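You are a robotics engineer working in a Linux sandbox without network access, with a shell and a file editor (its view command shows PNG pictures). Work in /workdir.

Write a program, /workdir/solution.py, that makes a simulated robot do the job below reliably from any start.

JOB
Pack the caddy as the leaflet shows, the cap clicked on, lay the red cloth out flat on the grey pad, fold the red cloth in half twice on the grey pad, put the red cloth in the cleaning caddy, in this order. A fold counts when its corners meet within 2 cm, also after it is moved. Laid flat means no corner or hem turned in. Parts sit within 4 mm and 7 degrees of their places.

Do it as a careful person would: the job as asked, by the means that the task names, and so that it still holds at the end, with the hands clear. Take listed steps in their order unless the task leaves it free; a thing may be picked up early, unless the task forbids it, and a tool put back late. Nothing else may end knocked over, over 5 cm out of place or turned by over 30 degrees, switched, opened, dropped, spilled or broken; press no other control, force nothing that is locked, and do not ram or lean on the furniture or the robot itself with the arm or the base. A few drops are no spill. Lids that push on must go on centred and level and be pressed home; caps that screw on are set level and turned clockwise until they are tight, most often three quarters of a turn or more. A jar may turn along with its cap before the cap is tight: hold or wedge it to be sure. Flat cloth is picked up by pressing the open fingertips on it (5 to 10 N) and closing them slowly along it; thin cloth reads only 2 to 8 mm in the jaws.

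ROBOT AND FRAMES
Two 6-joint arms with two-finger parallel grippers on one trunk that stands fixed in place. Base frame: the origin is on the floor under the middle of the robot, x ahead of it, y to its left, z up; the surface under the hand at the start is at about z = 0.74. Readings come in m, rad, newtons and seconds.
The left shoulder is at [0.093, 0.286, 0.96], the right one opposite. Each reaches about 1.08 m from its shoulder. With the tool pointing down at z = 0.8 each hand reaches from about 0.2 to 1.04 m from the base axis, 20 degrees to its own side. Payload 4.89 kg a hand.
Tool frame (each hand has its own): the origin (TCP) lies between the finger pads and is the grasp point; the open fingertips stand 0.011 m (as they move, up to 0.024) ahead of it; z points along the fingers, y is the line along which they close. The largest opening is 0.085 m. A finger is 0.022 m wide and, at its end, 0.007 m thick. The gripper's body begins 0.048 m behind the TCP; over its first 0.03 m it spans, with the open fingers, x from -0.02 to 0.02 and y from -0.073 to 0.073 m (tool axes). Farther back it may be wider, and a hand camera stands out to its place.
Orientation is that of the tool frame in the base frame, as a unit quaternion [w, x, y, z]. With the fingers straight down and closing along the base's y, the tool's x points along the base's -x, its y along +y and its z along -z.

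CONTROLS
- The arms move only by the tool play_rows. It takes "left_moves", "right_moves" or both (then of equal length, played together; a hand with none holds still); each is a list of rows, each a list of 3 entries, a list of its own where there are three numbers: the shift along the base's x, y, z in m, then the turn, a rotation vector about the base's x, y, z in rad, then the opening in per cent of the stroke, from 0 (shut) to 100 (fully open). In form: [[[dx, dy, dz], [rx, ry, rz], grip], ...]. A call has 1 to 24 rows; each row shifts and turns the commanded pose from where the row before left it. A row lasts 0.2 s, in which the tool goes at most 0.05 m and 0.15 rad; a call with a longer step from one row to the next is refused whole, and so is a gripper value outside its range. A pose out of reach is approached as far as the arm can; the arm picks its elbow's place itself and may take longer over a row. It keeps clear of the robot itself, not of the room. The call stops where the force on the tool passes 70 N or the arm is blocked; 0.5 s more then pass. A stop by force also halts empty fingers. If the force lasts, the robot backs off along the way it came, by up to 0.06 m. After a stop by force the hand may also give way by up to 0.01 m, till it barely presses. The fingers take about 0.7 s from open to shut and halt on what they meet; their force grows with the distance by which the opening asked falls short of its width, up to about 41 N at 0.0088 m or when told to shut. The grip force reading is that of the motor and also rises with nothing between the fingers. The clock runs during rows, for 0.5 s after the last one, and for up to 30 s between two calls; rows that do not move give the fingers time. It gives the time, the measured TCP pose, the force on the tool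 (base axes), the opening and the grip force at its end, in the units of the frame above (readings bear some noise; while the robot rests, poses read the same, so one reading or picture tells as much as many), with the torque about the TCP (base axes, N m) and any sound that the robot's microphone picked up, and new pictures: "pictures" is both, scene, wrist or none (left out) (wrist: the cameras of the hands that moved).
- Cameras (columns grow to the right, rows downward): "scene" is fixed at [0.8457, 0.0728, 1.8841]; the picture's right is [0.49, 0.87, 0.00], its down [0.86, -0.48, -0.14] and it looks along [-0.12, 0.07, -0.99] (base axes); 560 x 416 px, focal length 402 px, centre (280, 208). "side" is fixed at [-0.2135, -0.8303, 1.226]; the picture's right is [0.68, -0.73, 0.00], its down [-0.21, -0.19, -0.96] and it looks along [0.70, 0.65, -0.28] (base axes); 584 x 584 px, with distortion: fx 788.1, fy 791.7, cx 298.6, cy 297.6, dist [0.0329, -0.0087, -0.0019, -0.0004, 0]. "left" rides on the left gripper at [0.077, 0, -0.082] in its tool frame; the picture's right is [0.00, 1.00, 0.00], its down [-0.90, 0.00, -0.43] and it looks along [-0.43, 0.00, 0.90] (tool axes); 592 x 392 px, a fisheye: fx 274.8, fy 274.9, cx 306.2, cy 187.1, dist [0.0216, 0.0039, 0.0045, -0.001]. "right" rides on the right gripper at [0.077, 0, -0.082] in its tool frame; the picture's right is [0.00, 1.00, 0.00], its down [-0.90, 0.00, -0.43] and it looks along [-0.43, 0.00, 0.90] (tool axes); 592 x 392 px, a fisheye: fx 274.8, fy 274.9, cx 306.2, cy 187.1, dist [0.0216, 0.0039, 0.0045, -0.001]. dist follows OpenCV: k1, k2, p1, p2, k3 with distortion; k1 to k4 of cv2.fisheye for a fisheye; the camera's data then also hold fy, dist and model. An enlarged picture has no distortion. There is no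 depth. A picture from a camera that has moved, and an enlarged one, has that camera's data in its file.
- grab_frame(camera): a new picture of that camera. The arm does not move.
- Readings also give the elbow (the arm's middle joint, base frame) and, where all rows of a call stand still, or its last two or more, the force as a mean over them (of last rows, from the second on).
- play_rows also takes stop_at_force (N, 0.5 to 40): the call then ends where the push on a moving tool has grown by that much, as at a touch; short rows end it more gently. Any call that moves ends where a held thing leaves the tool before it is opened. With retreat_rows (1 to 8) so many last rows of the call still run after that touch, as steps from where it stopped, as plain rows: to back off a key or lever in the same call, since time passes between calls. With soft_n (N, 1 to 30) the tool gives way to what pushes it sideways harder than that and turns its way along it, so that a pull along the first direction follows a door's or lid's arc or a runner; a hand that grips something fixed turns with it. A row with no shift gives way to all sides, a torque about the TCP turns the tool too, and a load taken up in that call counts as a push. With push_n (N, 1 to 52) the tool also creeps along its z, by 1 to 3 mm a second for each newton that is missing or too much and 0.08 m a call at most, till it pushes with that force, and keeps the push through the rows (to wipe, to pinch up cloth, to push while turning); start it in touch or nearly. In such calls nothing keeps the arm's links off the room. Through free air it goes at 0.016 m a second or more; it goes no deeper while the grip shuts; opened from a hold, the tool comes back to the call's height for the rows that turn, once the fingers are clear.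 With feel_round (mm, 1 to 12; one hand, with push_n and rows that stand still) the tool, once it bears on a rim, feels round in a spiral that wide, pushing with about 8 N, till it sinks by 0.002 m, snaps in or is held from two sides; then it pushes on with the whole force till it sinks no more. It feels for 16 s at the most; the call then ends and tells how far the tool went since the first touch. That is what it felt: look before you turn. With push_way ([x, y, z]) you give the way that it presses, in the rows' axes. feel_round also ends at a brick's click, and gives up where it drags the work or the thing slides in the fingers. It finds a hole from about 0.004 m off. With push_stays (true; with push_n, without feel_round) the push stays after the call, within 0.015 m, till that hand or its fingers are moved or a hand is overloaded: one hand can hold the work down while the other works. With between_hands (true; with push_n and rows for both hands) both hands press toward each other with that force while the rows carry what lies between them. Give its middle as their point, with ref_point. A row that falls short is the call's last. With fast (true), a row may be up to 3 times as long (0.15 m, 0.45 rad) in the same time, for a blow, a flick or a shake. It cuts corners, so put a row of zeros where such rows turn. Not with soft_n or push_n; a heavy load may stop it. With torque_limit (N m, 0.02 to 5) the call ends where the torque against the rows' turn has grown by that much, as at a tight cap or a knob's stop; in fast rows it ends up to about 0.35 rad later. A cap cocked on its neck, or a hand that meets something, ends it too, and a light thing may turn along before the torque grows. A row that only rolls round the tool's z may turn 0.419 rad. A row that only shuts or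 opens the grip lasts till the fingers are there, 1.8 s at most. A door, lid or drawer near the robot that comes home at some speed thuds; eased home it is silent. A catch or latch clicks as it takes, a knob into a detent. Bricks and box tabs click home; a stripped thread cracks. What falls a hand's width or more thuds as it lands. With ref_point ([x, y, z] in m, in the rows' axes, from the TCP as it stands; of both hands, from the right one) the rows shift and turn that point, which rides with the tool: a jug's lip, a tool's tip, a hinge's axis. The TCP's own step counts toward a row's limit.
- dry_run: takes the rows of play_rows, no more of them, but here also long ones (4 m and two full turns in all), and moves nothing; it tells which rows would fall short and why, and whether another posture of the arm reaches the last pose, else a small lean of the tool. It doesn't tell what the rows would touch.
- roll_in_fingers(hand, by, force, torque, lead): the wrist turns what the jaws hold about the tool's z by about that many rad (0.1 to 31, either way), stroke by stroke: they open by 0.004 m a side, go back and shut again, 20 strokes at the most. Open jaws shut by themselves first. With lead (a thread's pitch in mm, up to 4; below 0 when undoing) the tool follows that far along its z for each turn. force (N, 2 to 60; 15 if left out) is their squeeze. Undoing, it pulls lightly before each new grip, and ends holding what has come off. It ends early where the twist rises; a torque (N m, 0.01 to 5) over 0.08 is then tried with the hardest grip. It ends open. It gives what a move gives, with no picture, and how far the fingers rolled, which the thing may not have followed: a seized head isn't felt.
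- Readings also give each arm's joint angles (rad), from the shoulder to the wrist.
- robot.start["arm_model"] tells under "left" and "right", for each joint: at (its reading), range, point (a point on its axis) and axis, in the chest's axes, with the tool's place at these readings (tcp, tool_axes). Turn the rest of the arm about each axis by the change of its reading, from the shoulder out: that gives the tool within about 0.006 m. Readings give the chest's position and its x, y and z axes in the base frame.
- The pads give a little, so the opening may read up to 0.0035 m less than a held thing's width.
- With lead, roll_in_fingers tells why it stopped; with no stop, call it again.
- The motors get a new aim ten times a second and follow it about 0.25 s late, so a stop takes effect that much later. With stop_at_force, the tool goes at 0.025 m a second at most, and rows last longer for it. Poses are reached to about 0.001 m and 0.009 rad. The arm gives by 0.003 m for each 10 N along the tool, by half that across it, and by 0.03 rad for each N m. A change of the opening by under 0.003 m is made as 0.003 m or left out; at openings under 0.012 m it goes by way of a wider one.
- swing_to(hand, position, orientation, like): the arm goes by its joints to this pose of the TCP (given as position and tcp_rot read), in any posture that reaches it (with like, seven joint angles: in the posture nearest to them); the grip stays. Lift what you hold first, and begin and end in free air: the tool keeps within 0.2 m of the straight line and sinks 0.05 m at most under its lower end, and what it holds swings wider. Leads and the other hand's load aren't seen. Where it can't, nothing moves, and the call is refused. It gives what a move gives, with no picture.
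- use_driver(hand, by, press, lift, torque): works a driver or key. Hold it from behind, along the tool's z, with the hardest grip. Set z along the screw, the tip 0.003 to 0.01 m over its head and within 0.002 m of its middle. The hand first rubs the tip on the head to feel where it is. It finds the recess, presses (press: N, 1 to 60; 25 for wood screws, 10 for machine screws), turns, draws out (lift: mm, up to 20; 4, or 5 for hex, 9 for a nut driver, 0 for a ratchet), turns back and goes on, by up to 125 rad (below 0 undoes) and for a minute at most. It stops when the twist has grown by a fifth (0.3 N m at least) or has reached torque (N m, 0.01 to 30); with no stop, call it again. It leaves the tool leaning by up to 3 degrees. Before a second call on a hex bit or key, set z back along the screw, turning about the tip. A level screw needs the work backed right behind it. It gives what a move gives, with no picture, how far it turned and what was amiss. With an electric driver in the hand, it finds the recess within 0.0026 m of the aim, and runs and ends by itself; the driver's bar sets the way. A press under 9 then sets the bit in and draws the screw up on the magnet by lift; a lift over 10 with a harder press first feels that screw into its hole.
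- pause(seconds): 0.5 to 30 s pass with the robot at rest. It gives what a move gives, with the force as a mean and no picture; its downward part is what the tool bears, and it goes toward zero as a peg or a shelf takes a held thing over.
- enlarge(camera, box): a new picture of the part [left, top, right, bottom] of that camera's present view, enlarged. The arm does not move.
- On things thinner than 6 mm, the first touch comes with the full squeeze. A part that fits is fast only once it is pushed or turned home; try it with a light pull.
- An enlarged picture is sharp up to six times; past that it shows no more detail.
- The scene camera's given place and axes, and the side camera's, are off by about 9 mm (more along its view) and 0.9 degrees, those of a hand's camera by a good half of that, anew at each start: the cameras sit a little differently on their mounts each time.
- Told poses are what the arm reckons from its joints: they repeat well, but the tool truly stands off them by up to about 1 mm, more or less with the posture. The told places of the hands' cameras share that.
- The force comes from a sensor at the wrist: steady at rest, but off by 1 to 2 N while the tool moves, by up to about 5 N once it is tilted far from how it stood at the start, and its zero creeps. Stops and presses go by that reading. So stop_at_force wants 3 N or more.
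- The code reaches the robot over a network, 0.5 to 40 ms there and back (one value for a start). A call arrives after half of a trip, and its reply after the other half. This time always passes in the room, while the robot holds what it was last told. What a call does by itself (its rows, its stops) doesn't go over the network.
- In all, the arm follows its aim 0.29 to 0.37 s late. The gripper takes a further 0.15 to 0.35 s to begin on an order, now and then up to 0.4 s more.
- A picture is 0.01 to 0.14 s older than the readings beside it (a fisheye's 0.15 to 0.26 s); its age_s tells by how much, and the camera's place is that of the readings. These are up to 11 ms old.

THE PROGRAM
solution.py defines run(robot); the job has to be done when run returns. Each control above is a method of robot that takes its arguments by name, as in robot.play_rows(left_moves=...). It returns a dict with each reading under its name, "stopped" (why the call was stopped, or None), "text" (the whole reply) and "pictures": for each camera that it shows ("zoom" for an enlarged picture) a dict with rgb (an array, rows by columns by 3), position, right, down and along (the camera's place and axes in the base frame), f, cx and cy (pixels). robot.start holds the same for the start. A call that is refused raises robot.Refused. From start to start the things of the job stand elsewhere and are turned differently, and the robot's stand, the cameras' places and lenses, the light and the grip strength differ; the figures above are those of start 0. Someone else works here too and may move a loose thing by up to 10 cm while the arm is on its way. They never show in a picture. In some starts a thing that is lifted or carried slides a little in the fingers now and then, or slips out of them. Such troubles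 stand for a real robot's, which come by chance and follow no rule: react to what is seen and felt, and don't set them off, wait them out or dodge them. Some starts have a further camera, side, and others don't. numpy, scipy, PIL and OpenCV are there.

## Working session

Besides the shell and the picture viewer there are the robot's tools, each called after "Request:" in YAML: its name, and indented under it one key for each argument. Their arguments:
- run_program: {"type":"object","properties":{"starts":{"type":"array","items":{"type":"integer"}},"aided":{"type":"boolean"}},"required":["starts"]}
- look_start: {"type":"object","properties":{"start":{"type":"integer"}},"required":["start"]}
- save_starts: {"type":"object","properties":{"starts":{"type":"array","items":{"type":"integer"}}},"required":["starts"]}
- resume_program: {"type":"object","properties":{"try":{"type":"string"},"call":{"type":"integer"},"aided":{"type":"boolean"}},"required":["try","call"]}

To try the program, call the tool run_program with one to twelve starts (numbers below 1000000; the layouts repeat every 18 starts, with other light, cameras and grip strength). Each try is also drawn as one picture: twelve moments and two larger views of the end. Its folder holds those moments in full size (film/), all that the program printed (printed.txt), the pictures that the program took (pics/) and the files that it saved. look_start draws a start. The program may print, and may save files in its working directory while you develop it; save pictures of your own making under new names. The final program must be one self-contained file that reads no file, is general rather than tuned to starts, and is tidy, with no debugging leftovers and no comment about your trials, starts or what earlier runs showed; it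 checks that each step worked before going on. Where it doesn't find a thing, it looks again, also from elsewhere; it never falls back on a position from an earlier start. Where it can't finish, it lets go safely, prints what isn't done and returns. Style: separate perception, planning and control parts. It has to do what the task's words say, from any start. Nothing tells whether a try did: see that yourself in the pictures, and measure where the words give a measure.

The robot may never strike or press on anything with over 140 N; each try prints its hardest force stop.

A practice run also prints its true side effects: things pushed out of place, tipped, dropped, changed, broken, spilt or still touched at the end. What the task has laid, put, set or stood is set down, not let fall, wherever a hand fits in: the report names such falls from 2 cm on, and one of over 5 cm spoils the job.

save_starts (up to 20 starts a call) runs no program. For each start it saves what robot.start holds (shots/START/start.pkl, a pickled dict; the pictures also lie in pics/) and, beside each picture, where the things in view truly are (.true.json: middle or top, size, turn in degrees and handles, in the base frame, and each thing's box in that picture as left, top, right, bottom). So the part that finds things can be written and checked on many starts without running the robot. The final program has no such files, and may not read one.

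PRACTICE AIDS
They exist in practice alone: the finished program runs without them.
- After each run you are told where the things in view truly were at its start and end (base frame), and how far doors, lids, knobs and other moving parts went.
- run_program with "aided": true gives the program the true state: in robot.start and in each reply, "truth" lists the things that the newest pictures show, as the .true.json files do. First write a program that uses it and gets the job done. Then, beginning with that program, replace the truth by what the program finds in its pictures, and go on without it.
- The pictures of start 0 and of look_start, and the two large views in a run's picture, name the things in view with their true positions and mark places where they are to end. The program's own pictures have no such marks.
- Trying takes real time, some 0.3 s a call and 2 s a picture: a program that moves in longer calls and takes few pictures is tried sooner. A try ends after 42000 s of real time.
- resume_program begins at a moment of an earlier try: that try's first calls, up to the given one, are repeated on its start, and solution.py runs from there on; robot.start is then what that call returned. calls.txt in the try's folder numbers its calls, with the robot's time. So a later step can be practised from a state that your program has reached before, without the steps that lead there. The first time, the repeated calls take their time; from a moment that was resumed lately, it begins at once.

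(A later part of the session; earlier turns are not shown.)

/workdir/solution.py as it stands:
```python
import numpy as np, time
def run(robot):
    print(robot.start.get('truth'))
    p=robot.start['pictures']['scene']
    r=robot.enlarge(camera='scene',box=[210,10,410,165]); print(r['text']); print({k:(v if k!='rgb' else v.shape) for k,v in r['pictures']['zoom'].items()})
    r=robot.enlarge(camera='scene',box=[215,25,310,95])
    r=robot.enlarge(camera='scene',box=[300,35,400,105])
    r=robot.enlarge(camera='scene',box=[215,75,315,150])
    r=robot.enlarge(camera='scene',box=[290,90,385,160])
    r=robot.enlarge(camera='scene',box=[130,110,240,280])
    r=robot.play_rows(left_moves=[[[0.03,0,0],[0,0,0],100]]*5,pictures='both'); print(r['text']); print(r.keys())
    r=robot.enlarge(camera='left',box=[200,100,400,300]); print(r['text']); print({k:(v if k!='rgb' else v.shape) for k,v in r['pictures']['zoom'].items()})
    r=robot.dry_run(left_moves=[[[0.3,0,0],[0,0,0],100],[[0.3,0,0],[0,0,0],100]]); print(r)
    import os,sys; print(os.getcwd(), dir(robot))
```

Request:
run_program:
  starts: [1]
  aided: true

```text
start 1: the program ran to its end; ended at 2 s after 9 calls; force stops 0; side effects: none; picture: runs/002_start1/film.png
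truly, at the start (base frame, m): mister bottle middle [0.873, 0.126, 0.803], turned -28.0 degrees; felt eraser middle [0.895, 0.226, 0.782], turned 117.0 degrees; dusting brush middle [0.643, 0.143, 0.748], turned -9.0 degrees; mister cap middle [1.01, 0.216, 0.756], turned -95.0 degrees; red cloth middle [0.766, 0.156, 0.76], its own corners [[0.742, 0.245, 0.741], [0.815, 0.197, 0.743], [0.712, 0.036, 0.746], [0.723, 0.21, 0.745]], 25% lying open; grey pad top [0.78, -0.135, 0.744], turned -90.0 degrees; cleaning caddy top [0.739, -0.445, 0.746], turned -90.0 degrees; cleaning caddy middle [0.77, -0.445, 0.761], turned -90.0 degrees
truly, at the end (base frame, m): mister bottle middle [0.873, 0.126, 0.803], turned -28.0 degrees; felt eraser middle [0.895, 0.226, 0.782], turned 117.0 degrees; dusting brush middle [0.643, 0.143, 0.748], turned -9.0 degrees; mister cap middle [1.01, 0.216, 0.756], turned -95.0 degrees; red cloth middle [0.766, 0.156, 0.76], its own corners [[0.742, 0.245, 0.741], [0.815, 0.197, 0.743], [0.712, 0.036, 0.746], [0.723, 0.21, 0.745]], 25% lying open; grey pad top [0.78, -0.135, 0.744], turned -90.0 degrees; cleaning caddy top [0.739, -0.445, 0.746], turned -90.0 degrees; cleaning caddy middle [0.77, -0.445, 0.761], turned -90.0 degrees
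ut the tool's z of", 'chest position', 'chest axes', 'truth', 'pictures'])
2.68 times; it has an f, cx and cy of its own
{'position': array([0.7265, 0.2653, 1.0672]), 'right': array([ 6.e-04,  1.e+00, -1.e-03]), 'down': array([ 9.029e-01, -1.000e-04,  4.298e-01]), 'along': array([ 0.4298, -0.0012, -0.9029]), 'f': 736.1, 'cx': 315.9, 'cy': 254.3, 'age_s': 0.176, 'rgb': (592, 592, 3)}
{'stopped': None, 'text': 'left hand would fall short: row 1, 2 (row 1: joint 3 at its end (1 is at the shoulder); short by 0.174 m and 0.0 rad; no clear posture reaches the last pose from here)', 'left hand would fall short': 'row 1, 2 (row 1: joint 3 at its end (1 is at the shoulder); short by 0.174 m and 0.0 rad; no clear posture reaches the last pose from here)', 'truth': [{'name': 'mister bottle', 'centre': [0.873, 0.126, 0.803], 'size': [0.042, 0.042, 0.126], 'yaw': -28.0, 'tilt': 0, 'foot_top_z': [0.74, 0.866]}, {'name': 'felt eraser', 'centre': [0.895, 0.226, 0.782], 'size': [0.025, 0.045, 0.085], 'yaw': 117.0, 'tilt': 0, 'foot_top_z': [0.74, 0.825]}, {'name': 'dusting brush', 'centre': [0.643, 0.143, 0.748], 'size': [0.038, 0.016, 0.135], 'yaw': -9.0, 'tilt': 90, 'foot_top_z': [0.74, 0.756]}, {'name': 'mister cap', 'centre': [1.01, 0.216, 0.756], 'size': [0.029, 0.029, 0.032], 'yaw': -95.0, 'tilt': 0, 'foot_top_z': [0.74, 0.772]}, {'name': 'red cloth', 'centre': [0.766, 0.156, 0.76], 'corners': [[0.742, 0.245, 0.741], [0.712, 0.036, 0.746], [0.745, 0.009, 0.745], [0.811, 0.21, 0.748]], 'top_z': 0.802, 'own_corners': [[0.742, 0.245, 0.741], [0.815, 0.197, 0.743], [0.712, 0.036, 0.746], [0.723, 0.21, 0.745]], 'lies_open': 0.25}, {'name': 'grey pad', 'top': [0.78, -0.135, 0.744], 'size': [0.356, 0.356], 'yaw': -90.0}, {'name': 'cleaning caddy', 'top': [0.739, -0.445, 0.746], 'size': [0.21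, 0.203], 'yaw': -90.0}, {'name': 'cleaning caddy', 'centre': [0.77, -0.445, 0.761], 'size': [0.224, 0.28, 0.042], 'yaw': -90.0, 'tilt': 0, 'foot_top_z': [0.74, 0.782]}], 'pictures': {}}
/workdir/runs/002_start1 ['Refused', '__class__', '__copy__', '__deepcopy__', '__delattr__', '__dict__', '__dir__', '__doc__', '__eq__', '__firstlineno__', '__format__', '__ge__', '__getattr__', '__getattribute__', '__getstate__', '__gt__', '__hash__', '__init__', '__init_subclass__', '__le__', '__lt__', '__module__', '__ne__', '__new__', '__reduce__', '__reduce_ex__', '__repr__', '__setattr__', '__sizeof__', '__static_attributes__', '__str__', '__subclasshook__', '__weakref__', '_answer', '_n', 'start']
```

```bash
cd /workdir; ls -R runs/002_start1; cut -c1-900 runs/002_start1/printed.txt; cat runs/002_start1/calls.txt
```

```text
runs/002_start1:
calls.txt
film
film.png
pics
printed.txt
solution.py

runs/002_start1/film:
00_0s.png
01_0s.png
02_0s.png
03_2s.png
04_2s.png
05_2s.png
06_2s.png
07_2s.png
08_2s.png
09_2s.png
10_2s.png
11_2s.png

runs/002_start1/pics:
000_left.json
000_left.png
000_right.json
000_right.png
000_scene.json
000_scene.png
000_side.json
000_side.png
001_zoom.json
001_zoom.png
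002_zoom.json
002_zoom.png
003_zoom.json
003_zoom.png
004_zoom.json
004_zoom.png
005_zoom.json
005_zoom.png
006_zoom.json
006_zoom.png
007_left.json
007_left.png
007_scene.json
007_scene.png
008_zoom.json
008_zoom.png
[{'name': 'mister bottle', 'centre': [0.873, 0.126, 0.803], 'size': [0.042, 0.042, 0.126], 'yaw': -28.0, 'tilt': 0, 'foot_top_z': [0.74, 0.866]}, {'name': 'felt eraser', 'centre': [0.895, 0.226, 0.782], 'size': [0.025, 0.045, 0.085], 'yaw': 117.0, 'tilt': 0, 'foot_top_z': [0.74, 0.825]}, {'name': 'dusting brush', 'centre': [0.643, 0.143, 0.748], 'size': [0.038, 0.016, 0.135], 'yaw': -9.0, 'tilt': 90, 'foot_top_z': [0.74, 0.756]}, {'name': 'mister cap', 'centre': [1.01, 0.216, 0.756], 'size': [0.029, 0.029, 0.032], 'yaw': -95.0, 'tilt': 0, 'foot_top_z': [0.74, 0.772]}, {'name': 'red cloth', 'centre': [0.766, 0.156, 0.76], 'corners': [[0.742, 0.245, 0.741], [0.712, 0.036, 0.746], [0.745, 0.009, 0.745], [0.811, 0.21, 0.748]], 'top_z': 0.802, 'own_corners': [[0.742, 0.245, 0.741], [0.815, 0.197, 0.743], [0.712, 0.036, 0.746], [0.723, 0.21, 0.745]], 'lies_open': 0.25}, {'name': 'grey pad', 't
2.68 times; it has an f, cx and cy of its own
{'position': array([ 0.4015, -0.2242,  2.1637]), 'right': array([ 0.3031, -0.9529,  0.    ]), 'down': array([-0.9095, -0.2893, -0.2984]), 'along': array([ 0.2844,  0.0905, -0.9544]), 'f': 1533.8, 'cx': 199.5, 'cy': 531.4, 'age_s': 0.042, 'rgb': (416, 560, 3)}
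time_s: 1.8
left_position: [0.8039, 0.2649, 0.9862]
left_tcp_rot: [-0.001, 0.0, 1.0, 0.0]
left_wrist_force: [0.2, -0.5, 0.0]
left_ft_torque: [0.06, 0.04, 0.01]
left_finger_gap: 0.0851
left_grip_force: 0.0
left_joint angles: [0.028, 0.663, 0.0, 1.077, 1.738, 1.571, 0.028]
left_elbow: [0.322, 0.406, 1.295]
right_position: [0.6713, -0.305, 1.0156]
right_tcp_rot: [0.0, 0.0, 1.0, -0.001]
right_wrist_force: [0.0, -0.4, 0.0]
right_ft_torque: [0.07, 0.01, -0.01]
right_finger_gap: 0.0851
right_grip_force: 0.0
right_joint angles: [-0.031, 0.312, 0.0, 1.534, 1.847, 1.573, -0.031]
right_elbow: [0.191, -0.417, 1.3639]
left joints allow a turn about the tool's z of: [2.967, -2.967]
chest position: [0.0001, 0.0001, 0.96]
chest axes: [[1.0, -0.0001, 0.0], [0.0001, 1.0, 0.0], [0.0, 0.0, 1.0]]
dict_keys(['stopped', 'text', 'time_s', 'left_position', 'left_tcp_rot', 'left_wrist_force', 'left_ft_torque', 'left_finger_gap', 'left_grip_force', 'left_joint angles', 'left_elbow', 'right_position', 'right_tcp_rot', 'right_wrist_force', 'right_ft_torque', 'right_finger_gap', 'right_grip_force', 'right_joint angles', 'right_elbow', "left joints allow a turn about the tool's z of", 'chest position', 'chest axes', 'truth', 'pictures'])
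2.68 times; it has an f, cx and cy of its own
{'position': array([0.7265, 0.2653, 1.0672]), 'right': array([ 6.e-04,  1.e+00, -1.e-03]), 'down': array([ 9.029e-01, -1.000e-04,  4.298e-01]), 'along': array([ 0.4298, -0.0012, -0.9029]), 'f': 736.1, 'cx': 315.9, 'cy': 254.3, 'age_s': 0.176, 'rgb': (592, 592, 3)}
{'stopped': None, 'text': 'left hand would fall short: row 1, 2 (row 1: joint 3 at its end (1 is at the shoulder); short by 0.174 m and 0.0 rad; no clear posture reaches the last pose from here)', 'left hand would fall short': 'row 1, 2 (row 1: joint 3 at its end (1 is at the shoulder); short by 0.174 m and 0.0 rad; no clear posture reaches the last pose from here)', 'truth': [{'name': 'mister bottle', 'centre': [0.873, 0.126, 0.803], 'size': [0.042, 0.042, 0.126], 'yaw': -28.0, 'tilt': 0, 'foot_top_z': [0.74, 0.866]}, {'name': 'felt eraser', 'centre': [0.895, 0.226, 0.782], 'size': [0.025, 0.045, 0.085], 'yaw': 117.0, 'tilt': 0, 'foot_top_z': [0.74, 0.825]}, {'name': 'dusting brush', 'centre': [0.643, 0.143, 0.748], 'size': [0.038, 0.016, 0.135], 'yaw': -9.0, 'tilt': 90, 'foot_top_z': [0.74, 0.756]}, {'name': 'mister cap', 'centre': [1.01, 0.216, 0.756], 'size': [0.029, 0.029, 0.032], '
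/workdir/runs/002_start1 ['Refused', '__class__', '__copy__', '__deepcopy__', '__delattr__', '__dict__', '__dir__', '__doc__', '__eq__', '__firstlineno__', '__format__', '__ge__', '__getattr__', '__getattribute__', '__getstate__', '__gt__', '__hash__', '__init__', '__init_subclass__', '__le__', '__lt__', '__module__', '__ne__', '__new__', '__reduce__', '__reduce_ex__', '__repr__', '__setattr__', '__sizeof__', '__static_attributes__', '__str__', '__subclasshook__', '__weakref__', '_answer', '_n', 'start']
1 0.1 s enlarge
2 0.1 s enlarge
3 0.1 s enlarge
4 0.1 s enlarge
5 0.1 s enlarge
6 0.1 s enlarge
7 1.8 s play_rows
8 1.8 s enlarge
9 1.8 s dry_run
```

```bash
cd /workdir; cat > dev/mont.py <<'EOF'
import sys,cv2,numpy as np,glob
def mont(files,out,cols=3,w=560):
    ims=[]
    for f in files:
        im=cv2.imread(f) if isinstance(f,str) else f
        h=int(im.shape[0]*w/im.shape[1]); im=cv2.resize(im,(w,h),interpolation=cv2.INTER_AREA if w<im.shape[1] else cv2.INTER_CUBIC)
        if isinstance(f,str): cv2.putText(im,f.split('/')[-1][:-4],(3,14),0,0.5,(0,255,255),1)
        ims.append(im)
    rows=[]
    for i in range(0,len(ims),cols):
        r=ims[i:i+cols]; H=max(x.shape[0] for x in r)
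        r=[np.pad(x,((0,H-x.shape[0]),(0,0),(0,0))) for x in r]
        while len(r)<cols: r.append(np.zeros((H,w,3),np.uint8))
        rows.append(np.hstack(r))
    cv2.imwrite(out,np.vstack(rows))
if __name__=='__main__':
    mont(sys.argv[4:],sys.argv[1],int(sys.argv[2]),int(sys.argv[3]))
EOF
python3 dev/mont.py v/a.png 3 600 runs/002_start1/pics/00[1-6]_zoom.png
```

```text
(no output)
```

View /workdir/v/a.png

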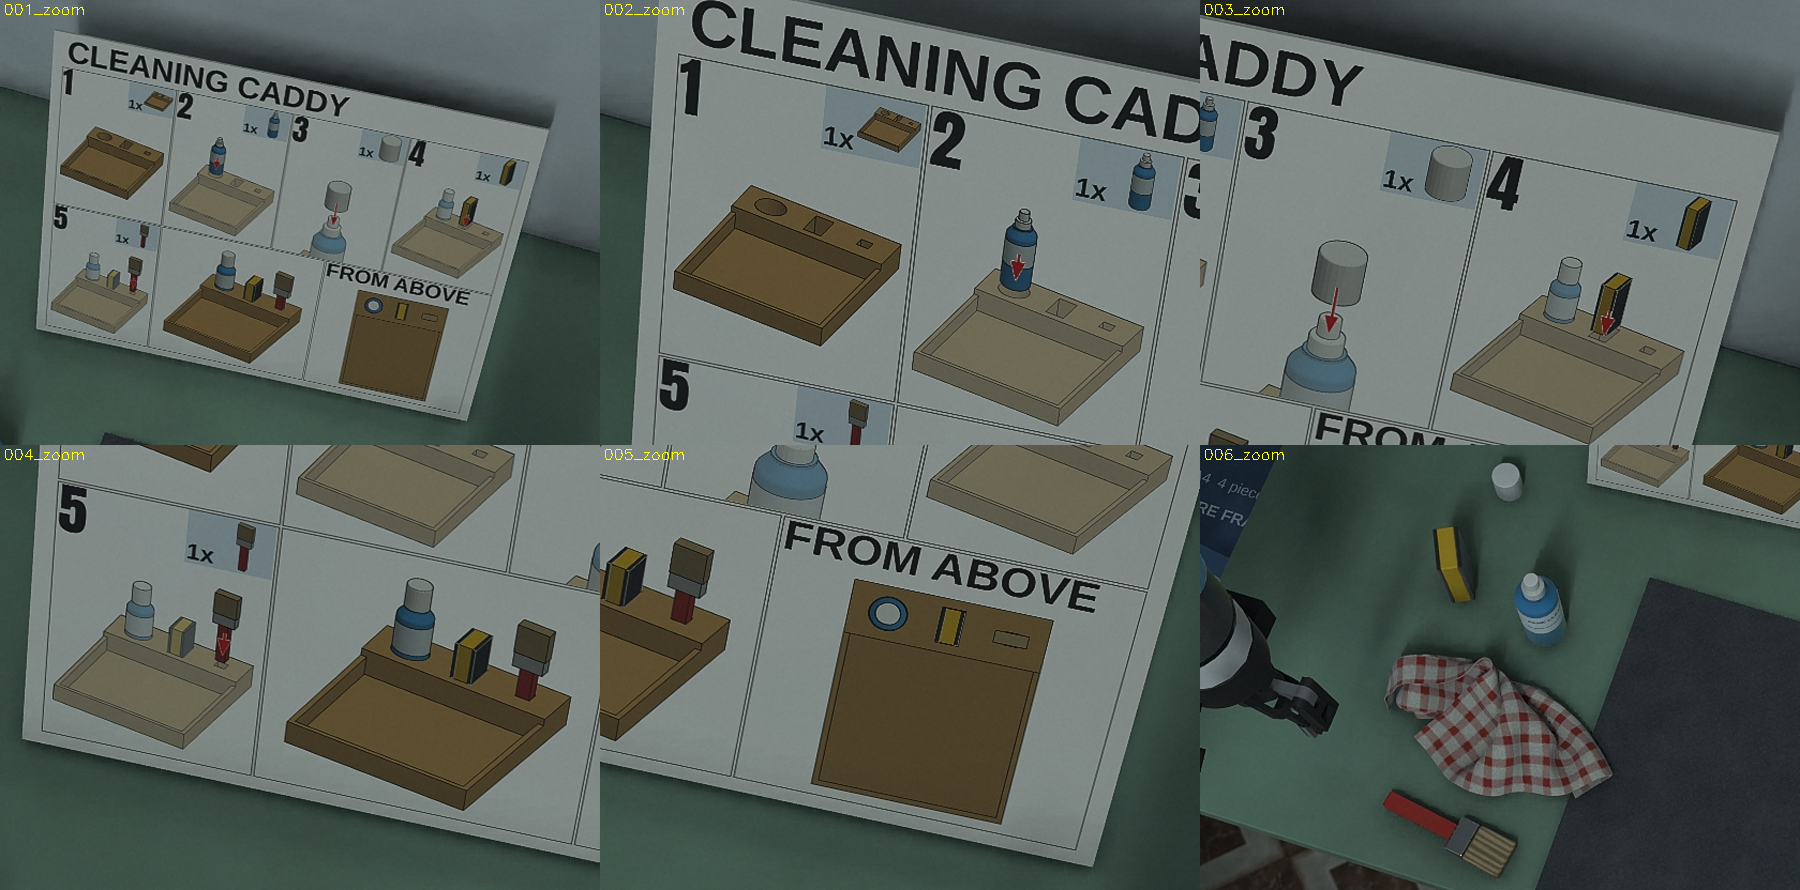

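```bash
mkdir -p /workdir/dev/src; cd /workdir/dev; cat > src/00_head.py <<'EOF'
"""Pack the cleaning caddy, then spread, fold and stow the red cloth."""

import itertools
import math

import cv2
import numpy as np
from scipy import ndimage
from scipy.optimize import least_squares
from scipy.spatial.transform import Rotation

HANDS = ("left", "right")
UP = np.array([0.0, 0.0, 1.0])
EOF
cat > src/10_geom.py <<'EOF'
# ======================================================================================
# Geometry
# ======================================================================================

def unit(v):
    v = np.asarray(v, float)
    return v / max(np.linalg.norm(v), 1e-12)


def turn(vector):
    """Rotation matrix of a rotation vector."""
    return cv2.Rodrigues(np.asarray(vector, float))[0]


def turn_between(a, b):
    """Rotation vector, in base axes, that takes orientation a to orientation b."""
    return Rotation.from_matrix(b @ a.T).as_rotvec()


def wrap(angle, period=2 * math.pi):
    return (angle + period / 2) % period - period / 2


def heading(angle):
    return np.array([math.cos(angle), math.sin(angle), 0.0])


def bearing(v):
    return math.atan2(v[1], v[0])


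def at_height(point, z):
    return np.array([point[0], point[1], z], float)


def tool_axes(yaw=0.0, lean=0.0):
    """Fingers down and closing across the heading yaw, leaning toward it by lean."""
    return turn(UP * yaw) @ turn([0.0, -lean, 0.0]) @ np.diag([-1.0, 1.0, -1.0])


class Pose:
    """A position p and an orientation R."""

    def __init__(self, p, R=None):
        self.p = np.array(p, float)
        self.R = np.eye(3) if R is None else np.array(R, float)

    def __matmul__(self, other):
        return Pose(self.p + self.R @ other.p, self.R @ other.R)

    def inverse(self):
        return Pose(-self.R.T @ self.p, self.R.T)

    def apply(self, points):
        return np.asarray(points, float) @ self.R.T + self.p

    def shifted(self, shift):
        return Pose(self.p + shift, self.R)

    def raised(self, height):
        return self.shifted(UP * height)

    def nudged(self, change):
        """Shifted by change[:3] and turned by change[3:], both in the parent's axes."""
        return Pose(self.p + change[:3], turn(change[3:6]) @ self.R)

    def toward(self, other, part):
        return Pose(self.p + part * (other.p - self.p),
                    turn(part * turn_between(self.R, other.R)) @ self.R)
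EOF
cat > src/20_camera.py <<'EOF'
# ======================================================================================
# Perception: cameras
# ======================================================================================

class View:
    """A picture with the camera's lens and pose."""

    def __init__(self, picture, correction=None):
        self.rgb = picture["rgb"]
        self.f = np.array([picture["f"], picture.get("fy", picture["f"])], float)
        self.centre = np.array([picture["cx"], picture["cy"]], float) - PIXEL_MIDDLE
        self.fisheye = picture.get("model") == "fisheye"
        self.dist = np.asarray(picture.get("dist", np.zeros(5)), float)
        axes = np.column_stack([picture["right"], picture["down"], picture["along"]])
        self.told = Pose(picture["position"], Rotation.from_matrix(axes).as_matrix())
        self.pose = self.told if correction is None else self.told @ correction

    def pixels_of(self, local):
        """Pixels of points that are given in the camera's own axes."""
        x, y, z = local[..., 0], local[..., 1], local[..., 2]
        k = self.dist
        if self.fisheye:
            r = np.maximum(np.hypot(x, y), 1e-9)
            a = np.arctan2(r, z)
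            s = a * a
            scale = a * (1 + s * (k[0] + s * (k[1] + s * (k[2] + s * k[3])))) / r
            u, v = x * scale, y * scale
        else:
            z = np.maximum(z, 1e-6)
            u, v = x / z, y / z
            if k.any():
                s = np.minimum(u * u + v * v, 1.0)
                radial = 1 + s * (k[0] + s * (k[1] + s * k[4]))
                u, v = (u * radial + 2 * k[2] * u * v + k[3] * (s + 2 * u * u),
                        v * radial + 2 * k[3] * u * v + k[2] * (s + 2 * v * v))
        return np.stack([u, v], -1) * self.f + self.centre

    def project(self, points):
        return self.pixels_of((np.asarray(points, float) - self.pose.p) @ self.pose.R)

    def local_rays(self, pixels):
        pixels = np.asarray(pixels, float)
        flat = pixels.reshape(-1, 1, 2)
        K = np.array([[self.f[0], 0, self.centre[0]], [0, self.f[1], self.centre[1]], [0, 0, 1]])
        undistort = cv2.fisheye.undistortPoints if self.fisheye else cv2.undistortPoints
        rays = np.column_stack([undistort(flat, K, self.dist)[:, 0], np.ones(len(flat))])
        rays /= np.linalg.norm(rays, axis=1, keepdims=True)
        return rays.reshape(pixels.shape[:-1] + (3,))

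    def rays(self, pixels):
        return self.local_rays(pixels) @ self.pose.R.T

    def on_level(self, pixels, z):
        """Where the pixels' rays meet the level plane at height z."""
        rays = self.rays(pixels)
        return self.pose.p + rays * ((z - self.pose.p[2]) / rays[..., 2])[..., None]

    def shows(self, points, margin=2):
        px = self.project(points)
        height, width = self.rgb.shape[:2]
        return ((px[..., 0] > margin) & (px[..., 0] < width - 1 - margin)
                & (px[..., 1] > margin) & (px[..., 1] < height - 1 - margin))

    def sample(self, points, image=None):
        """The picture's values at a two-dimensional array of points."""
        px = self.project(points).astype(np.float32)
        return cv2.remap(self.rgb if image is None else image, px[..., 0], px[..., 1],
                         cv2.INTER_LINEAR)


PIXEL_MIDDLE = 0.5
EOF
cat > src/50_kin.py <<'EOF'
# ======================================================================================
# Planning: what the arms reach
# ======================================================================================

class ArmModel:
    """Closed-form posture of one arm for a tool pose, with the elbow up."""

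    def __init__(self, model, chest):
        point, axis = np.array(model["point"]), np.array(model["axis"])
        across = unit(axis[1])
        in_plane = np.eye(3) - np.outer(across, across)
        self.base = chest + point[0]
        self.offset = (point[5] - point[0]) @ across
        self.upper = np.linalg.norm(in_plane @ (point[3] - point[1]))
        self.fore = np.linalg.norm(in_plane @ (point[4] - point[3]))
        outward = np.cross(across, UP)
        self.link = abs((point[6] - point[5]) @ unit(axis[5]))
        self.hand = abs((np.array(model["tcp"]) - point[5]) @ unit(axis[6]))
        self.roll_limit = model["range"][6][1]

    def posture(self, pose):
        """Spare length of the arm (m), roll of the wrist and its bend off the singular pose."""
        along = pose.R[:, 2]
        wrist = pose.p - self.hand * along - self.base
        radius = max(math.hypot(wrist[0], wrist[1]), abs(self.offset) + 1e-3)
        swing = bearing(wrist) - math.asin(self.offset / radius)
        across = heading(swing + math.pi / 2)
        link = np.cross(along, across)
        bend = np.linalg.norm(link)
        link = unit(link)
        joint = wrist - self.link * link - self.offset * across
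        spare = self.upper + self.fore - np.linalg.norm(joint)
        roll = math.atan2(link @ pose.R[:, 1], -link @ pose.R[:, 0])
        return spare, roll, bend

    def reaches(self, pose, spare=0.012):
        left, roll, bend = self.posture(pose)
        return left > spare and abs(roll) < self.roll_limit - 0.06 and bend > 0.35
EOF
cat > src/70_ctl.py <<'EOF'
# ======================================================================================
# Control: the robot's motions and senses
# ======================================================================================

ROW_SHIFT, ROW_TURN, ROWS_PER_CALL = 0.045, 0.14, 24
STROKE = 0.085


def finger_reach(gap):
    """How far the fingertips stand ahead of the TCP at this opening."""
    return 0.024 - 0.013 * (min(gap, STROKE) / STROKE) ** 2.4


class Rig:
    """Keeps the newest readings and turns poses into rows."""

    def __init__(self, robot):
        self.robot = robot
        self.reading = robot.start
        chest = np.array(robot.start["chest position"])
        self.arms = {h: ArmModel(robot.start["arm_model"][h], chest) for h in HANDS}
        self.asked = {h: self.gap(h) for h in HANDS}
        self.corrections = {}

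    def pose(self, hand):
        w, x, y, z = self.reading[hand + "_tcp_rot"]
        return Pose(self.reading[hand + "_position"], Rotation.from_quat([x, y, z, w]).as_matrix())

    def gap(self, hand):
        return self.reading[hand + "_finger_gap"]

    def force(self, hand):
        return np.array(self.reading[hand + "_wrist_force"])

    def play(self, paths, gaps=None, **options):
        """Plays one row for each pose of the hands' paths; returns why it stopped, or None."""
        count = len(next(iter(paths.values())))
        gaps = {h: np.broadcast_to((gaps or {}).get(h, self.asked[h]), count) for h in paths}
        last = {h: self.pose(h) for h in paths}
        for first in range(0, count, ROWS_PER_CALL):
            moves = {}
            for hand, path in paths.items():
                rows = []
                for i in range(first, min(first + ROWS_PER_CALL, count)):
                    self.asked[hand] = float(np.clip(gaps[hand][i], 0.0, STROKE))
                    rows.append([(path[i].p - last[hand].p).tolist(),
                                 turn_between(last[hand].R, path[i].R).tolist(),
                                 100.0 * self.asked[hand] / STROKE])
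                    last[hand] = path[i]
                moves[hand + "_moves"] = rows
            self.reading = self.robot.play_rows(**moves, **options)
            if self.reading["stopped"]:
                return self.reading["stopped"]
        return None

    def move(self, goals, gaps=None, step=ROW_SHIFT, **options):
        """Moves the hands together along straight lines through their lists of poses."""
        goals = {h: [self.pose(h)] + (g if isinstance(g, list) else [g]) for h, g in goals.items()}
        paths = {h: [] for h in goals}
        for leg in range(1, len(next(iter(goals.values())))):
            count = 1
            for poses in goals.values():
                a, b = poses[leg - 1], poses[leg]
                count = max(count, math.ceil(np.linalg.norm(b.p - a.p) / step),
                            math.ceil(np.linalg.norm(turn_between(a.R, b.R)) / ROW_TURN))
            for hand, poses in goals.items():
                paths[hand] += [poses[leg - 1].toward(poses[leg], (i + 1) / count)
                                for i in range(count)]
        return self.play(paths, gaps, **options)

    def grip(self, gaps, rows=1, **options):
        """Takes the fingers to these openings, in so many rows."""
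        return self.play({h: [self.pose(h)] * rows for h in gaps},
                         {h: np.linspace(self.asked[h], g, rows + 1)[1:] for h, g in gaps.items()},
                         **options)

    def rest(self, seconds=0.5):
        self.reading = self.robot.pause(seconds=seconds)

    def look(self, camera):
        picture = self.robot.grab_frame(camera=camera)["pictures"][camera]
        return View(picture, self.corrections.get(camera))

    def zoom(self, camera, box):
        picture = self.robot.enlarge(camera=camera, box=[int(v) for v in box])["pictures"]["zoom"]
        return View(picture, self.corrections.get(camera))
EOF
cat > build.py <<'EOF'
import glob,sys,os
D=os.path.dirname(os.path.abspath(__file__))
def source(): return "\n\n".join(open(f).read().rstrip()+"\n" for f in sorted(glob.glob(D+'/src/*.py')))
if __name__=='__main__':
    s=source()
    open(D+'/lib.py','w').write(s)
    for extra in sys.argv[1:]:
        s+="\n\n"+open(extra).read()
    compile(s,'solution.py','exec')
    open(D+'/../solution.py','w').write(s)
    print(len(s.splitlines()),'lines')
EOF
cat > dbg.py <<'EOF'
import pickle, time
np.set_printoptions(precision=4, suppress=True, linewidth=150)
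def truth(reading, name, key='centre'):
    for t in reading.get('truth', []):
        if t['name'] == name and key in t: return t
def keep(name, obj): pickle.dump(obj, open(name + '.pkl', 'wb'))
def state(rig, h, tag=''):
    r = rig.reading
    print(tag, h, 't', r['time_s'], 'p', rig.pose(h).p, 'gap', rig.gap(h), 'gf', r[h + '_grip_force'], 'F', rig.force(h), 'stop', r['stopped'], [l for l in r['text'].split('\n') if not l.startswith(('left_', 'right_', 'chest', 'time_s', 'left joints', 'right joints'))])
EOF
cat > e1.py <<'EOF'
def run(robot):
    t0=time.time()
    rig=Rig(robot)
    for h in HANDS: print(vars(rig.arms[h]), rig.arms[h].posture(rig.pose(h)))
    T={n:truth(robot.start,n) for n in ['mister bottle','felt eraser','dusting brush','mister cap','red cloth']}
    cad=truth(robot.start,'cleaning caddy','top')['top']
    rig.move({'left':Pose([0.74,0.2,0.93],tool_axes(0,0.3)),'right':Pose([0.87,cad[1],0.90],tool_axes(0,0))})
    state(rig,'left');state(rig,'right'); print(time.time()-t0)
    V={}
    def z(cam,p,half,name):
        v=rig.look(cam); c=v.project(p); V[name]=rig.zoom(cam,[c[0]-half,c[1]-half,c[0]+half,c[1]+half]); V[name+'_w']=v
    z('right',[0.88,cad[1],0.78],130,'caddy')
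    z('left',T['mister bottle']['centre'],70,'bottle')
    z('left',T['felt eraser']['centre'],60,'eraser')
    z('left',T['mister cap']['centre'],50,'cap')
    print(time.time()-t0)
    rig.move({'left':Pose([0.72,0.15,0.90],tool_axes(0,-0.3))})
    z('left',T['dusting brush']['centre'],90,'brush')
    z('left',T['red cloth']['centre'],140,'cloth')
    z('side',rig.pose('left').p+UP*0.06,80,'hand')
    print(time.time()-t0)
    keep('V',{k:vars(v)|{'told':vars(v.told),'pose':vars(v.pose)} for k,v in V.items()})
EOF
python3 build.py dbg.py e1.py
```

```text
320 lines
```

Request:
run_program:
  starts: [1]
  aided: true

```text
start 1: the program ran to its end; ended at 4 s after 16 calls; force stops 0; side effects: none; picture: runs/003_start1/film.png
truly, at the start (base frame, m): mister bottle middle [0.873, 0.126, 0.803], turned -28.0 degrees; felt eraser middle [0.895, 0.226, 0.782], turned 117.0 degrees; dusting brush middle [0.643, 0.143, 0.748], turned -9.0 degrees; mister cap middle [1.01, 0.216, 0.756], turned -95.0 degrees; red cloth middle [0.766, 0.156, 0.76], its own corners [[0.742, 0.245, 0.741], [0.815, 0.197, 0.743], [0.712, 0.036, 0.746], [0.723, 0.21, 0.745]], 25% lying open; grey pad top [0.78, -0.135, 0.744], turned -90.0 degrees; cleaning caddy top [0.739, -0.445, 0.746], turned -90.0 degrees; cleaning caddy middle [0.77, -0.445, 0.761], turned -90.0 degrees
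truly, at the end (base frame, m): mister bottle middle [0.873, 0.126, 0.803], turned -28.0 degrees; felt eraser middle [0.895, 0.226, 0.782], turned 117.0 degrees; dusting brush middle [0.643, 0.143, 0.748], turned -9.0 degrees; mister cap middle [1.01, 0.216, 0.756], turned -95.0 degrees; red cloth middle [0.766, 0.156, 0.76], its own corners [[0.742, 0.245, 0.741], [0.815, 0.197, 0.743], [0.712, 0.036, 0.746], [0.723, 0.21, 0.745]], 25% lying open; grey pad top [0.78, -0.135, 0.744], turned -90.0 degrees; cleaning caddy top [0.739, -0.445, 0.746], turned -90.0 degrees; cleaning caddy middle [0.77, -0.445, 0.761], turned -90.0 degrees
{'base': array([0.0601, 0.4201, 0.96  ]), 'offset': np.float64(-0.13398514146803403), 'upper': np.float64(0.4249576256833359), 'fore': np.float64(0.39204541827177375), 'link': np.float64(0.10001126882950744), 'hand': np.float64(0.24204931490285184), 'roll_limit': 3.05433} (np.float64(0.25104289984370287), -0.03509228979925633, np.float64(0.9999999999999999))
{'base': array([ 0.0601, -0.4199,  0.96  ]), 'offset': np.float64(0.1339477349785509), 'upper': np.float64(0.4250244621037091), 'fore': np.float64(0.3920073973637314), 'link': np.float64(0.10008806755512087), 'hand': np.float64(0.2420622013297974), 'roll_limit': 3.05433} (np.float64(0.22891886858112886), -0.03126143154542855, np.float64(1.0))
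 left t 2.0 p [0.74   0.1997 0.9306] gap 0.0851 gf 0.0 F [-0.1 -1.3 -0.9] stop None []
 right t 2.0 p [ 0.8698 -0.4447  0.8997] gap 0.0851 gf 0.1 F [-0.4 -0.2 -0.4] stop None []
3.69754695892334
13.420091152191162
21.683614492416382
```

```bash
cd /workdir; R=$(ls -d runs/* | tail -1); ls $R/pics/*.png; python3 dev/mont.py v/a.png 3 592 $R/pics/*_zoom.png
```

```text
runs/003_start1/pics/000_left.png
runs/003_start1/pics/000_right.png
runs/003_start1/pics/000_scene.png
runs/003_start1/pics/000_side.png
runs/003_start1/pics/002_right.png
runs/003_start1/pics/003_zoom.png
runs/003_start1/pics/004_left.png
runs/003_start1/pics/005_zoom.png
runs/003_start1/pics/006_left.png
runs/003_start1/pics/007_zoom.png
runs/003_start1/pics/008_left.png
runs/003_start1/pics/009_zoom.png
runs/003_start1/pics/011_left.png
runs/003_start1/pics/012_zoom.png
runs/003_start1/pics/013_left.png
runs/003_start1/pics/014_zoom.png
runs/003_start1/pics/015_side.png
runs/003_start1/pics/016_zoom.png
```

View /workdir/v/a.png

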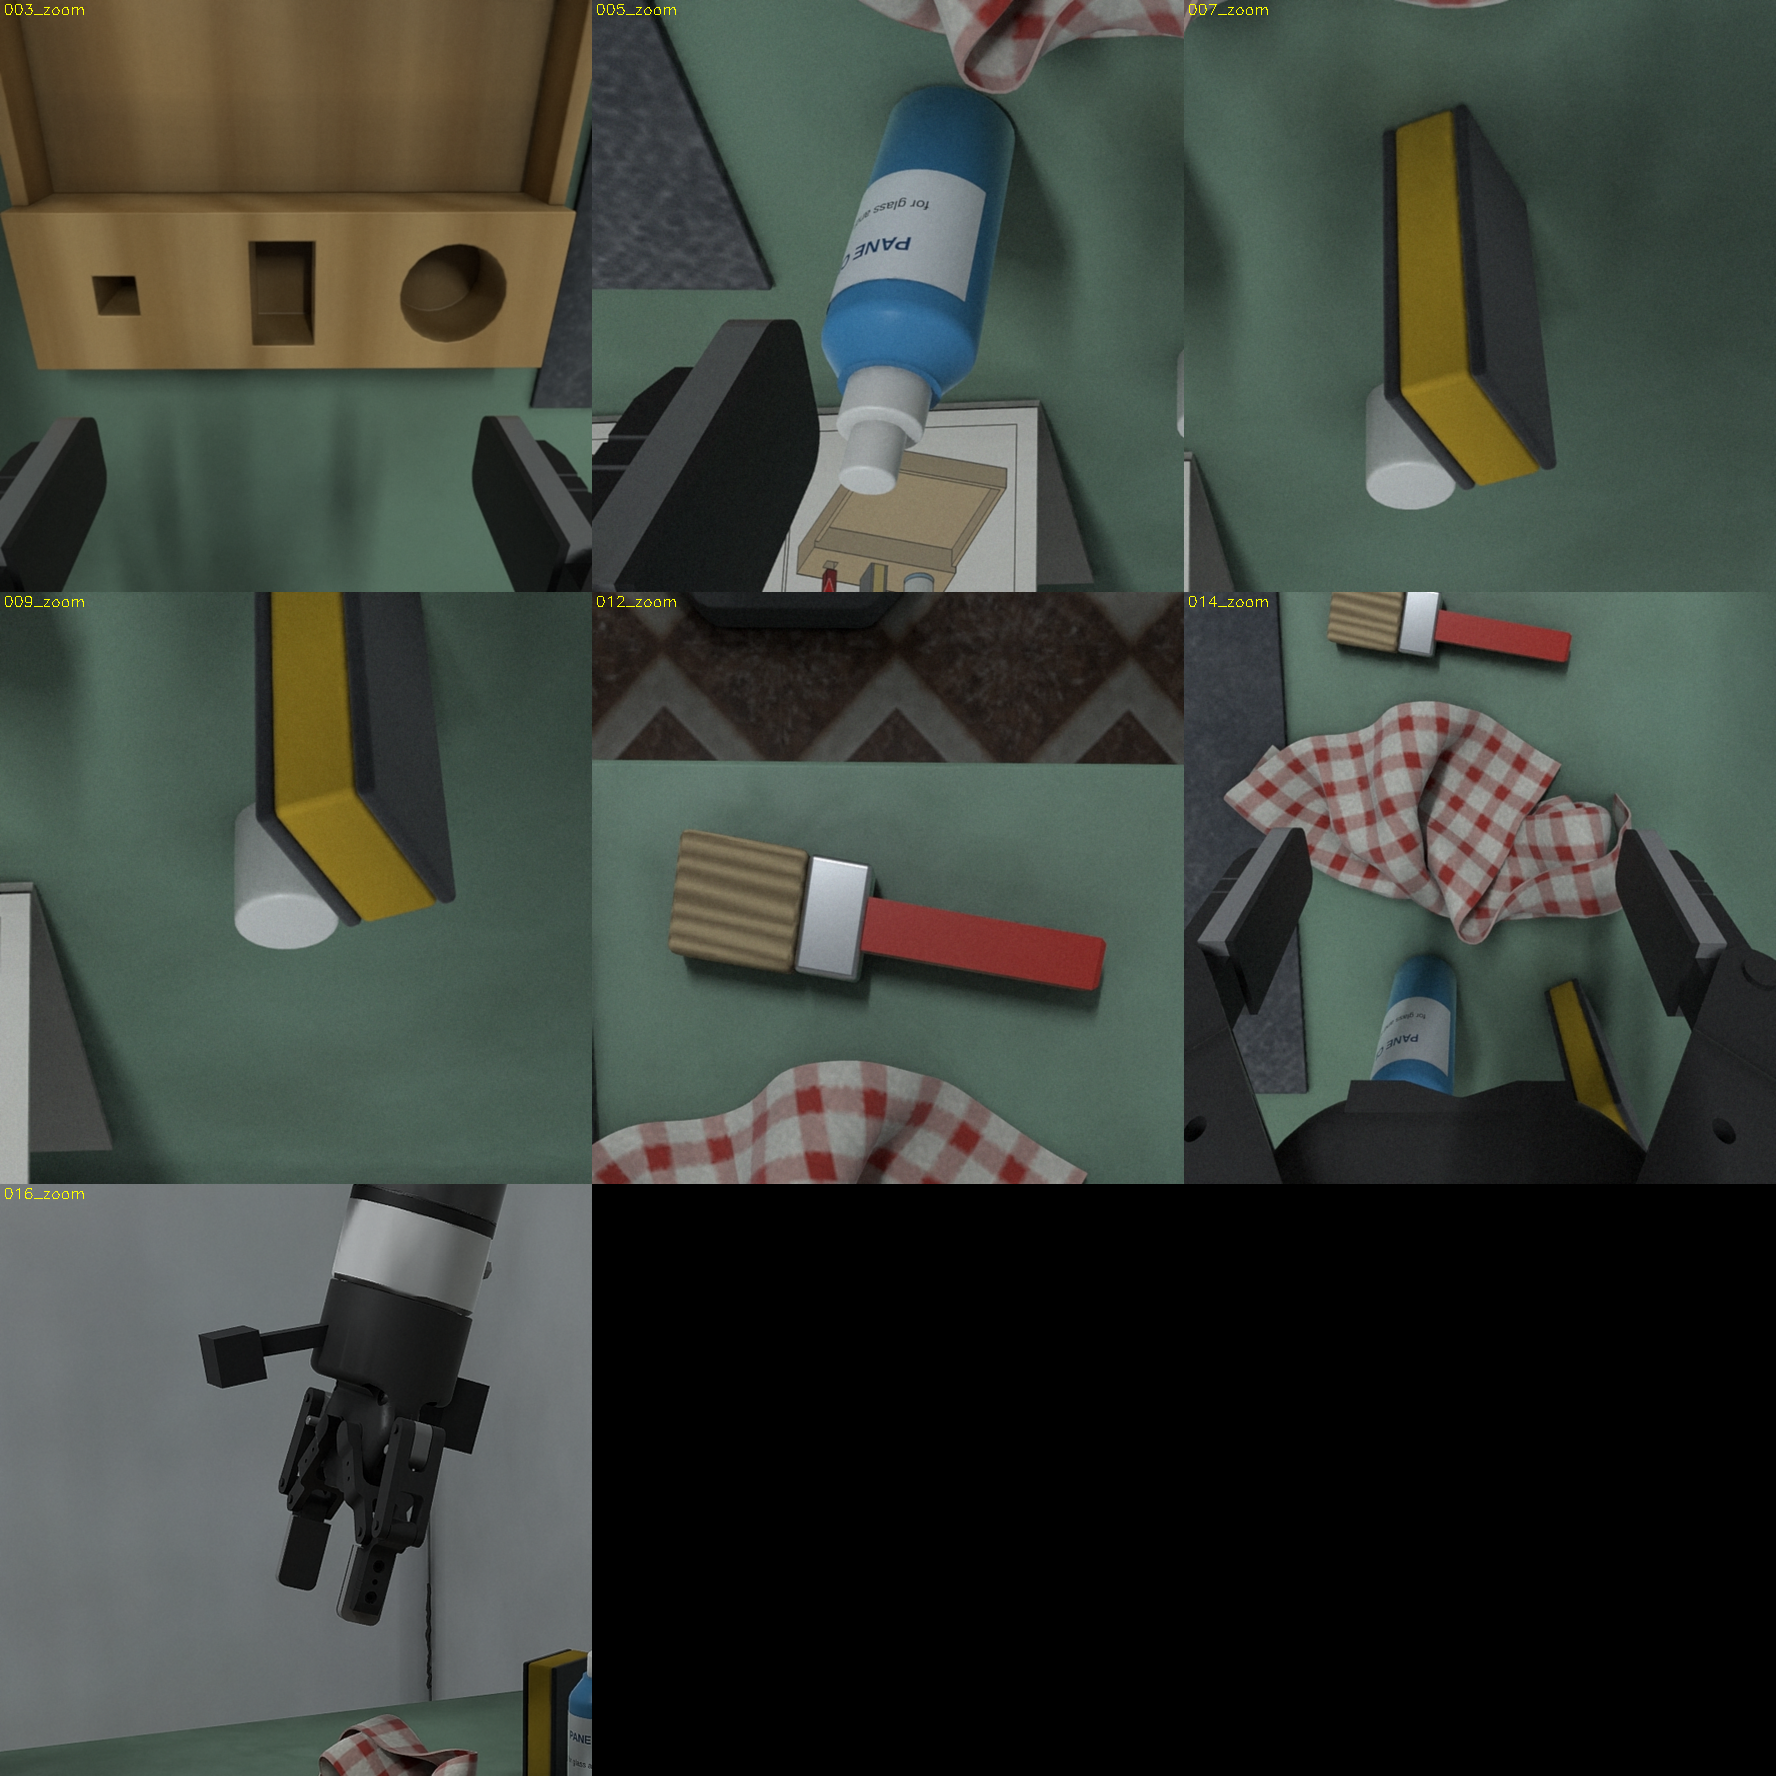

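```bash
cd /workdir/dev; cat >> dbg.py <<'EOF'
def cloth_truth(rig, tag=''):
    r = rig.robot.grab_frame(camera='scene')
    t = truth(r, 'red cloth')
    if t: print(tag, 'cloth', t['own_corners'], 'open', t['lies_open'], 'top', t['top_z'])
    else: print(tag, 'cloth not seen')
    return t
def zoom_at(rig, cam, p, size):
    v = View(rig.robot.start['pictures'][cam]) if cam in ('scene', 'side') else rig.look(cam)
    c = v.project(p); half = size / 2 / np.linalg.norm(np.array(p) - v.pose.p) * v.f[0]
    H, W = v.rgb.shape[:2]
    return rig.zoom(cam, [max(c[0] - half, 0), max(c[1] - half, 0), min(c[0] + half, W), min(c[1] + half, H)])
EOF
cat > e2.py <<'EOF'
def run(robot):
    t0=time.time()
    rig=Rig(robot)
    t=truth(robot.start,'red cloth')
    p=np.array([0.723,0.21,0.745])+[0.012,-0.008,0]
    rig.move({'left':Pose(at_height(p,0.80),tool_axes(0.3,0)),'right':Pose([0.6,-0.35,0.95],tool_axes(1.2,1.2))},{'left':0.035})
    state(rig,'left')
    zoom_at(rig,'left',p,0.15)
    rig.move({'left':Pose(at_height(p,0.745),tool_axes(0.3,0))},stop_at_force=4,step=0.01)
    state(rig,'left','touch')
    zoom_at(rig,'left',p,0.1)
    rig.grip({'left':0.035},rows=3,push_n=7)
    state(rig,'left','press')
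    rig.grip({'left':0.0},rows=8,push_n=7)
    state(rig,'left','shut')
    rig.rest(); state(rig,'left','rest')
    zoom_at(rig,'left',p,0.1)
    rig.move({'left':rig.pose('left').raised(0.05)},step=0.02); state(rig,'left','lift')
    zoom_at(rig,'left',rig.pose('left').p,0.15)
    cloth_truth(rig)
    rig.move({'left':[Pose([0.70,0.2,0.95],tool_axes(0.3,0)),Pose([0.70,0.05,1.22],tool_axes(0.0,0))]},step=0.03); state(rig,'left','lift')
    cloth_truth(rig)
    rig.rest(1.0); cloth_truth(rig)
    print(time.time()-t0)
    for yaw in (0,1.0,2.0):
        rig.move({'left':Pose([0.70,0.05,1.22],tool_axes(yaw,0))})
        zoom_at(rig,'side',[0.7,0.05,1.02],0.55)
        rig.look('right')
        cloth_truth(rig)
    state(rig,'left')
    rig.move({'left':[Pose([0.88,-0.02,1.15],tool_axes(0.0,0.3)),Pose([0.62,-0.05,0.78],tool_axes(0.0,0))]},step=0.02); state(rig,'left','laid')
    rig.grip({'left':0.04},rows=2)
    rig.move({'left':[Pose([0.6,-0.05,0.9],tool_axes(0.0,0)),Pose([0.5,0.3,1.0],tool_axes(0.0,0))]})
    zoom_at(rig,'scene',[0.78,-0.05,0.74],0.5)
    cloth_truth(rig)
    print(time.time()-t0)
EOF
python3 build.py dbg.py e2.py
```

```text
345 lines
```

Request:
run_program:
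  starts: [1]
  aided: true

```text
start 1: the program ran to its end; ended at 37 s after 37 calls; force stops 0; side effects: cd cloth on the floor; picture: runs/004_start1/film.png
truly, at the start (base frame, m): mister bottle middle [0.873, 0.126, 0.803], turned -28.0 degrees; felt eraser middle [0.895, 0.226, 0.782], turned 117.0 degrees; dusting brush middle [0.643, 0.143, 0.748], turned -9.0 degrees; mister cap middle [1.01, 0.216, 0.756], turned -95.0 degrees; red cloth middle [0.766, 0.156, 0.76], its own corners [[0.742, 0.245, 0.741], [0.815, 0.197, 0.743], [0.712, 0.036, 0.746], [0.723, 0.21, 0.745]], 25% lying open; grey pad top [0.78, -0.135, 0.744], turned -90.0 degrees; cleaning caddy top [0.739, -0.445, 0.746], turned -90.0 degrees; cleaning caddy middle [0.77, -0.445, 0.761], turned -90.0 degrees
truly, at the end (base frame, m): mister bottle middle [0.873, 0.126, 0.803], turned -28.0 degrees; felt eraser middle [0.895, 0.226, 0.782], turned 117.0 degrees; dusting brush middle [0.643, 0.143, 0.748], turned -9.0 degrees; mister cap middle [1.01, 0.216, 0.756], turned -95.0 degrees; red cloth middle [0.522, 0.059, 0.011], its own corners [[0.436, 0.165, 0.007], [0.636, 0.0, 0.001], [0.673, 0.038, 0.001], [0.392, -0.009, 0.001]], 33% lying open; grey pad top [0.78, -0.135, 0.744], turned -90.0 degrees; cleaning caddy top [0.739, -0.445, 0.746], turned -90.0 degrees; cleaning caddy middle [0.77, -0.445, 0.761], turned -90.0 degrees
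 left t 3.2 p [0.735  0.2013 0.8   ] gap 0.0352 gf 0.0 F [ 0.7  0.1 -0.1] stop None []
touch left t 5.6 p [0.7352 0.2014 0.7649] gap 0.0352 gf 0.4 F [-0.1  0.6  1.8] stop stopped in row 5 (left hand): the force on the tool changed by as much as was asked; the commanded pose now lies on the row's line, as far along as the tool got ["stopped in row 5 (left hand): the force on the tool changed by as much as was asked; the commanded pose now lies on the row's line, as far along as the tool got"]
press left t 6.9 p [0.7353 0.2015 0.7647] gap 0.0356 gf 0.1 F [-1.   0.   5.8] stop None []
shut left t 11.7 p [0.7358 0.2012 0.7662] gap 0.0097 gf 30.6 F [ 0.  -1.2  6.7] stop None []
rest left t 12.7 p [0.7358 0.2012 0.7662] gap 0.0097 gf 30.9 F [ 0.  -1.8  6.8] stop None []
lift left t 14.2 p [0.7356 0.2017 0.8132] gap 0.0092 gf 30.9 F [0.3 0.1 0. ] stop None []
 cloth [[0.748, 0.247, 0.769], [0.814, 0.225, 0.745], [0.718, 0.037, 0.746], [0.711, 0.223, 0.741]] open 0.26 top 0.836
lift left t 18.1 p [0.6995 0.0508 1.2198] gap 0.0092 gf 30.8 F [ 0.4  0.2 -0.4] stop None []
 cloth [[0.725, 0.083, 1.17], [0.736, 0.066, 1.027], [0.74, 0.015, 0.931], [0.734, -0.021, 1.047]] open 0.11 top 1.238
 cloth [[0.725, 0.084, 1.17], [0.738, 0.07, 1.027], [0.745, 0.023, 0.93], [0.739, -0.018, 1.046]] open 0.1 top 1.238
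142.9308841228485
 cloth [[0.726, 0.082, 1.17], [0.737, 0.07, 1.027], [0.743, 0.025, 0.93], [0.737, -0.018, 1.046]] open 0.1 top 1.238
 cloth [[0.686, 0.085, 1.168], [0.705, 0.094, 1.027], [0.75, 0.081, 0.93], [0.78, 0.05, 1.046]] open 0.1 top 1.238
 cloth [[0.67, 0.058, 1.167], [0.665, 0.081, 1.029], [0.699, 0.113, 0.932], [0.742, 0.121, 1.046]] open 0.1 top 1.238
 left t 25.2 p [0.7001 0.0501 1.2199] gap 0.0088 gf 30.0 F [ 0.6  0.5 -0.6] stop None []
laid left t 30.0 p [0.5712 0.0204 0.9822] gap 0.0088 gf 30.9 F [-0.4  0.6  0.1] stop None []
 cloth [[0.436, 0.165, 0.007], [0.636, 0.0, 0.001], [0.673, 0.038, 0.001], [0.392, -0.009, 0.001]] open 0.33 top 0.031
243.91736817359924
```

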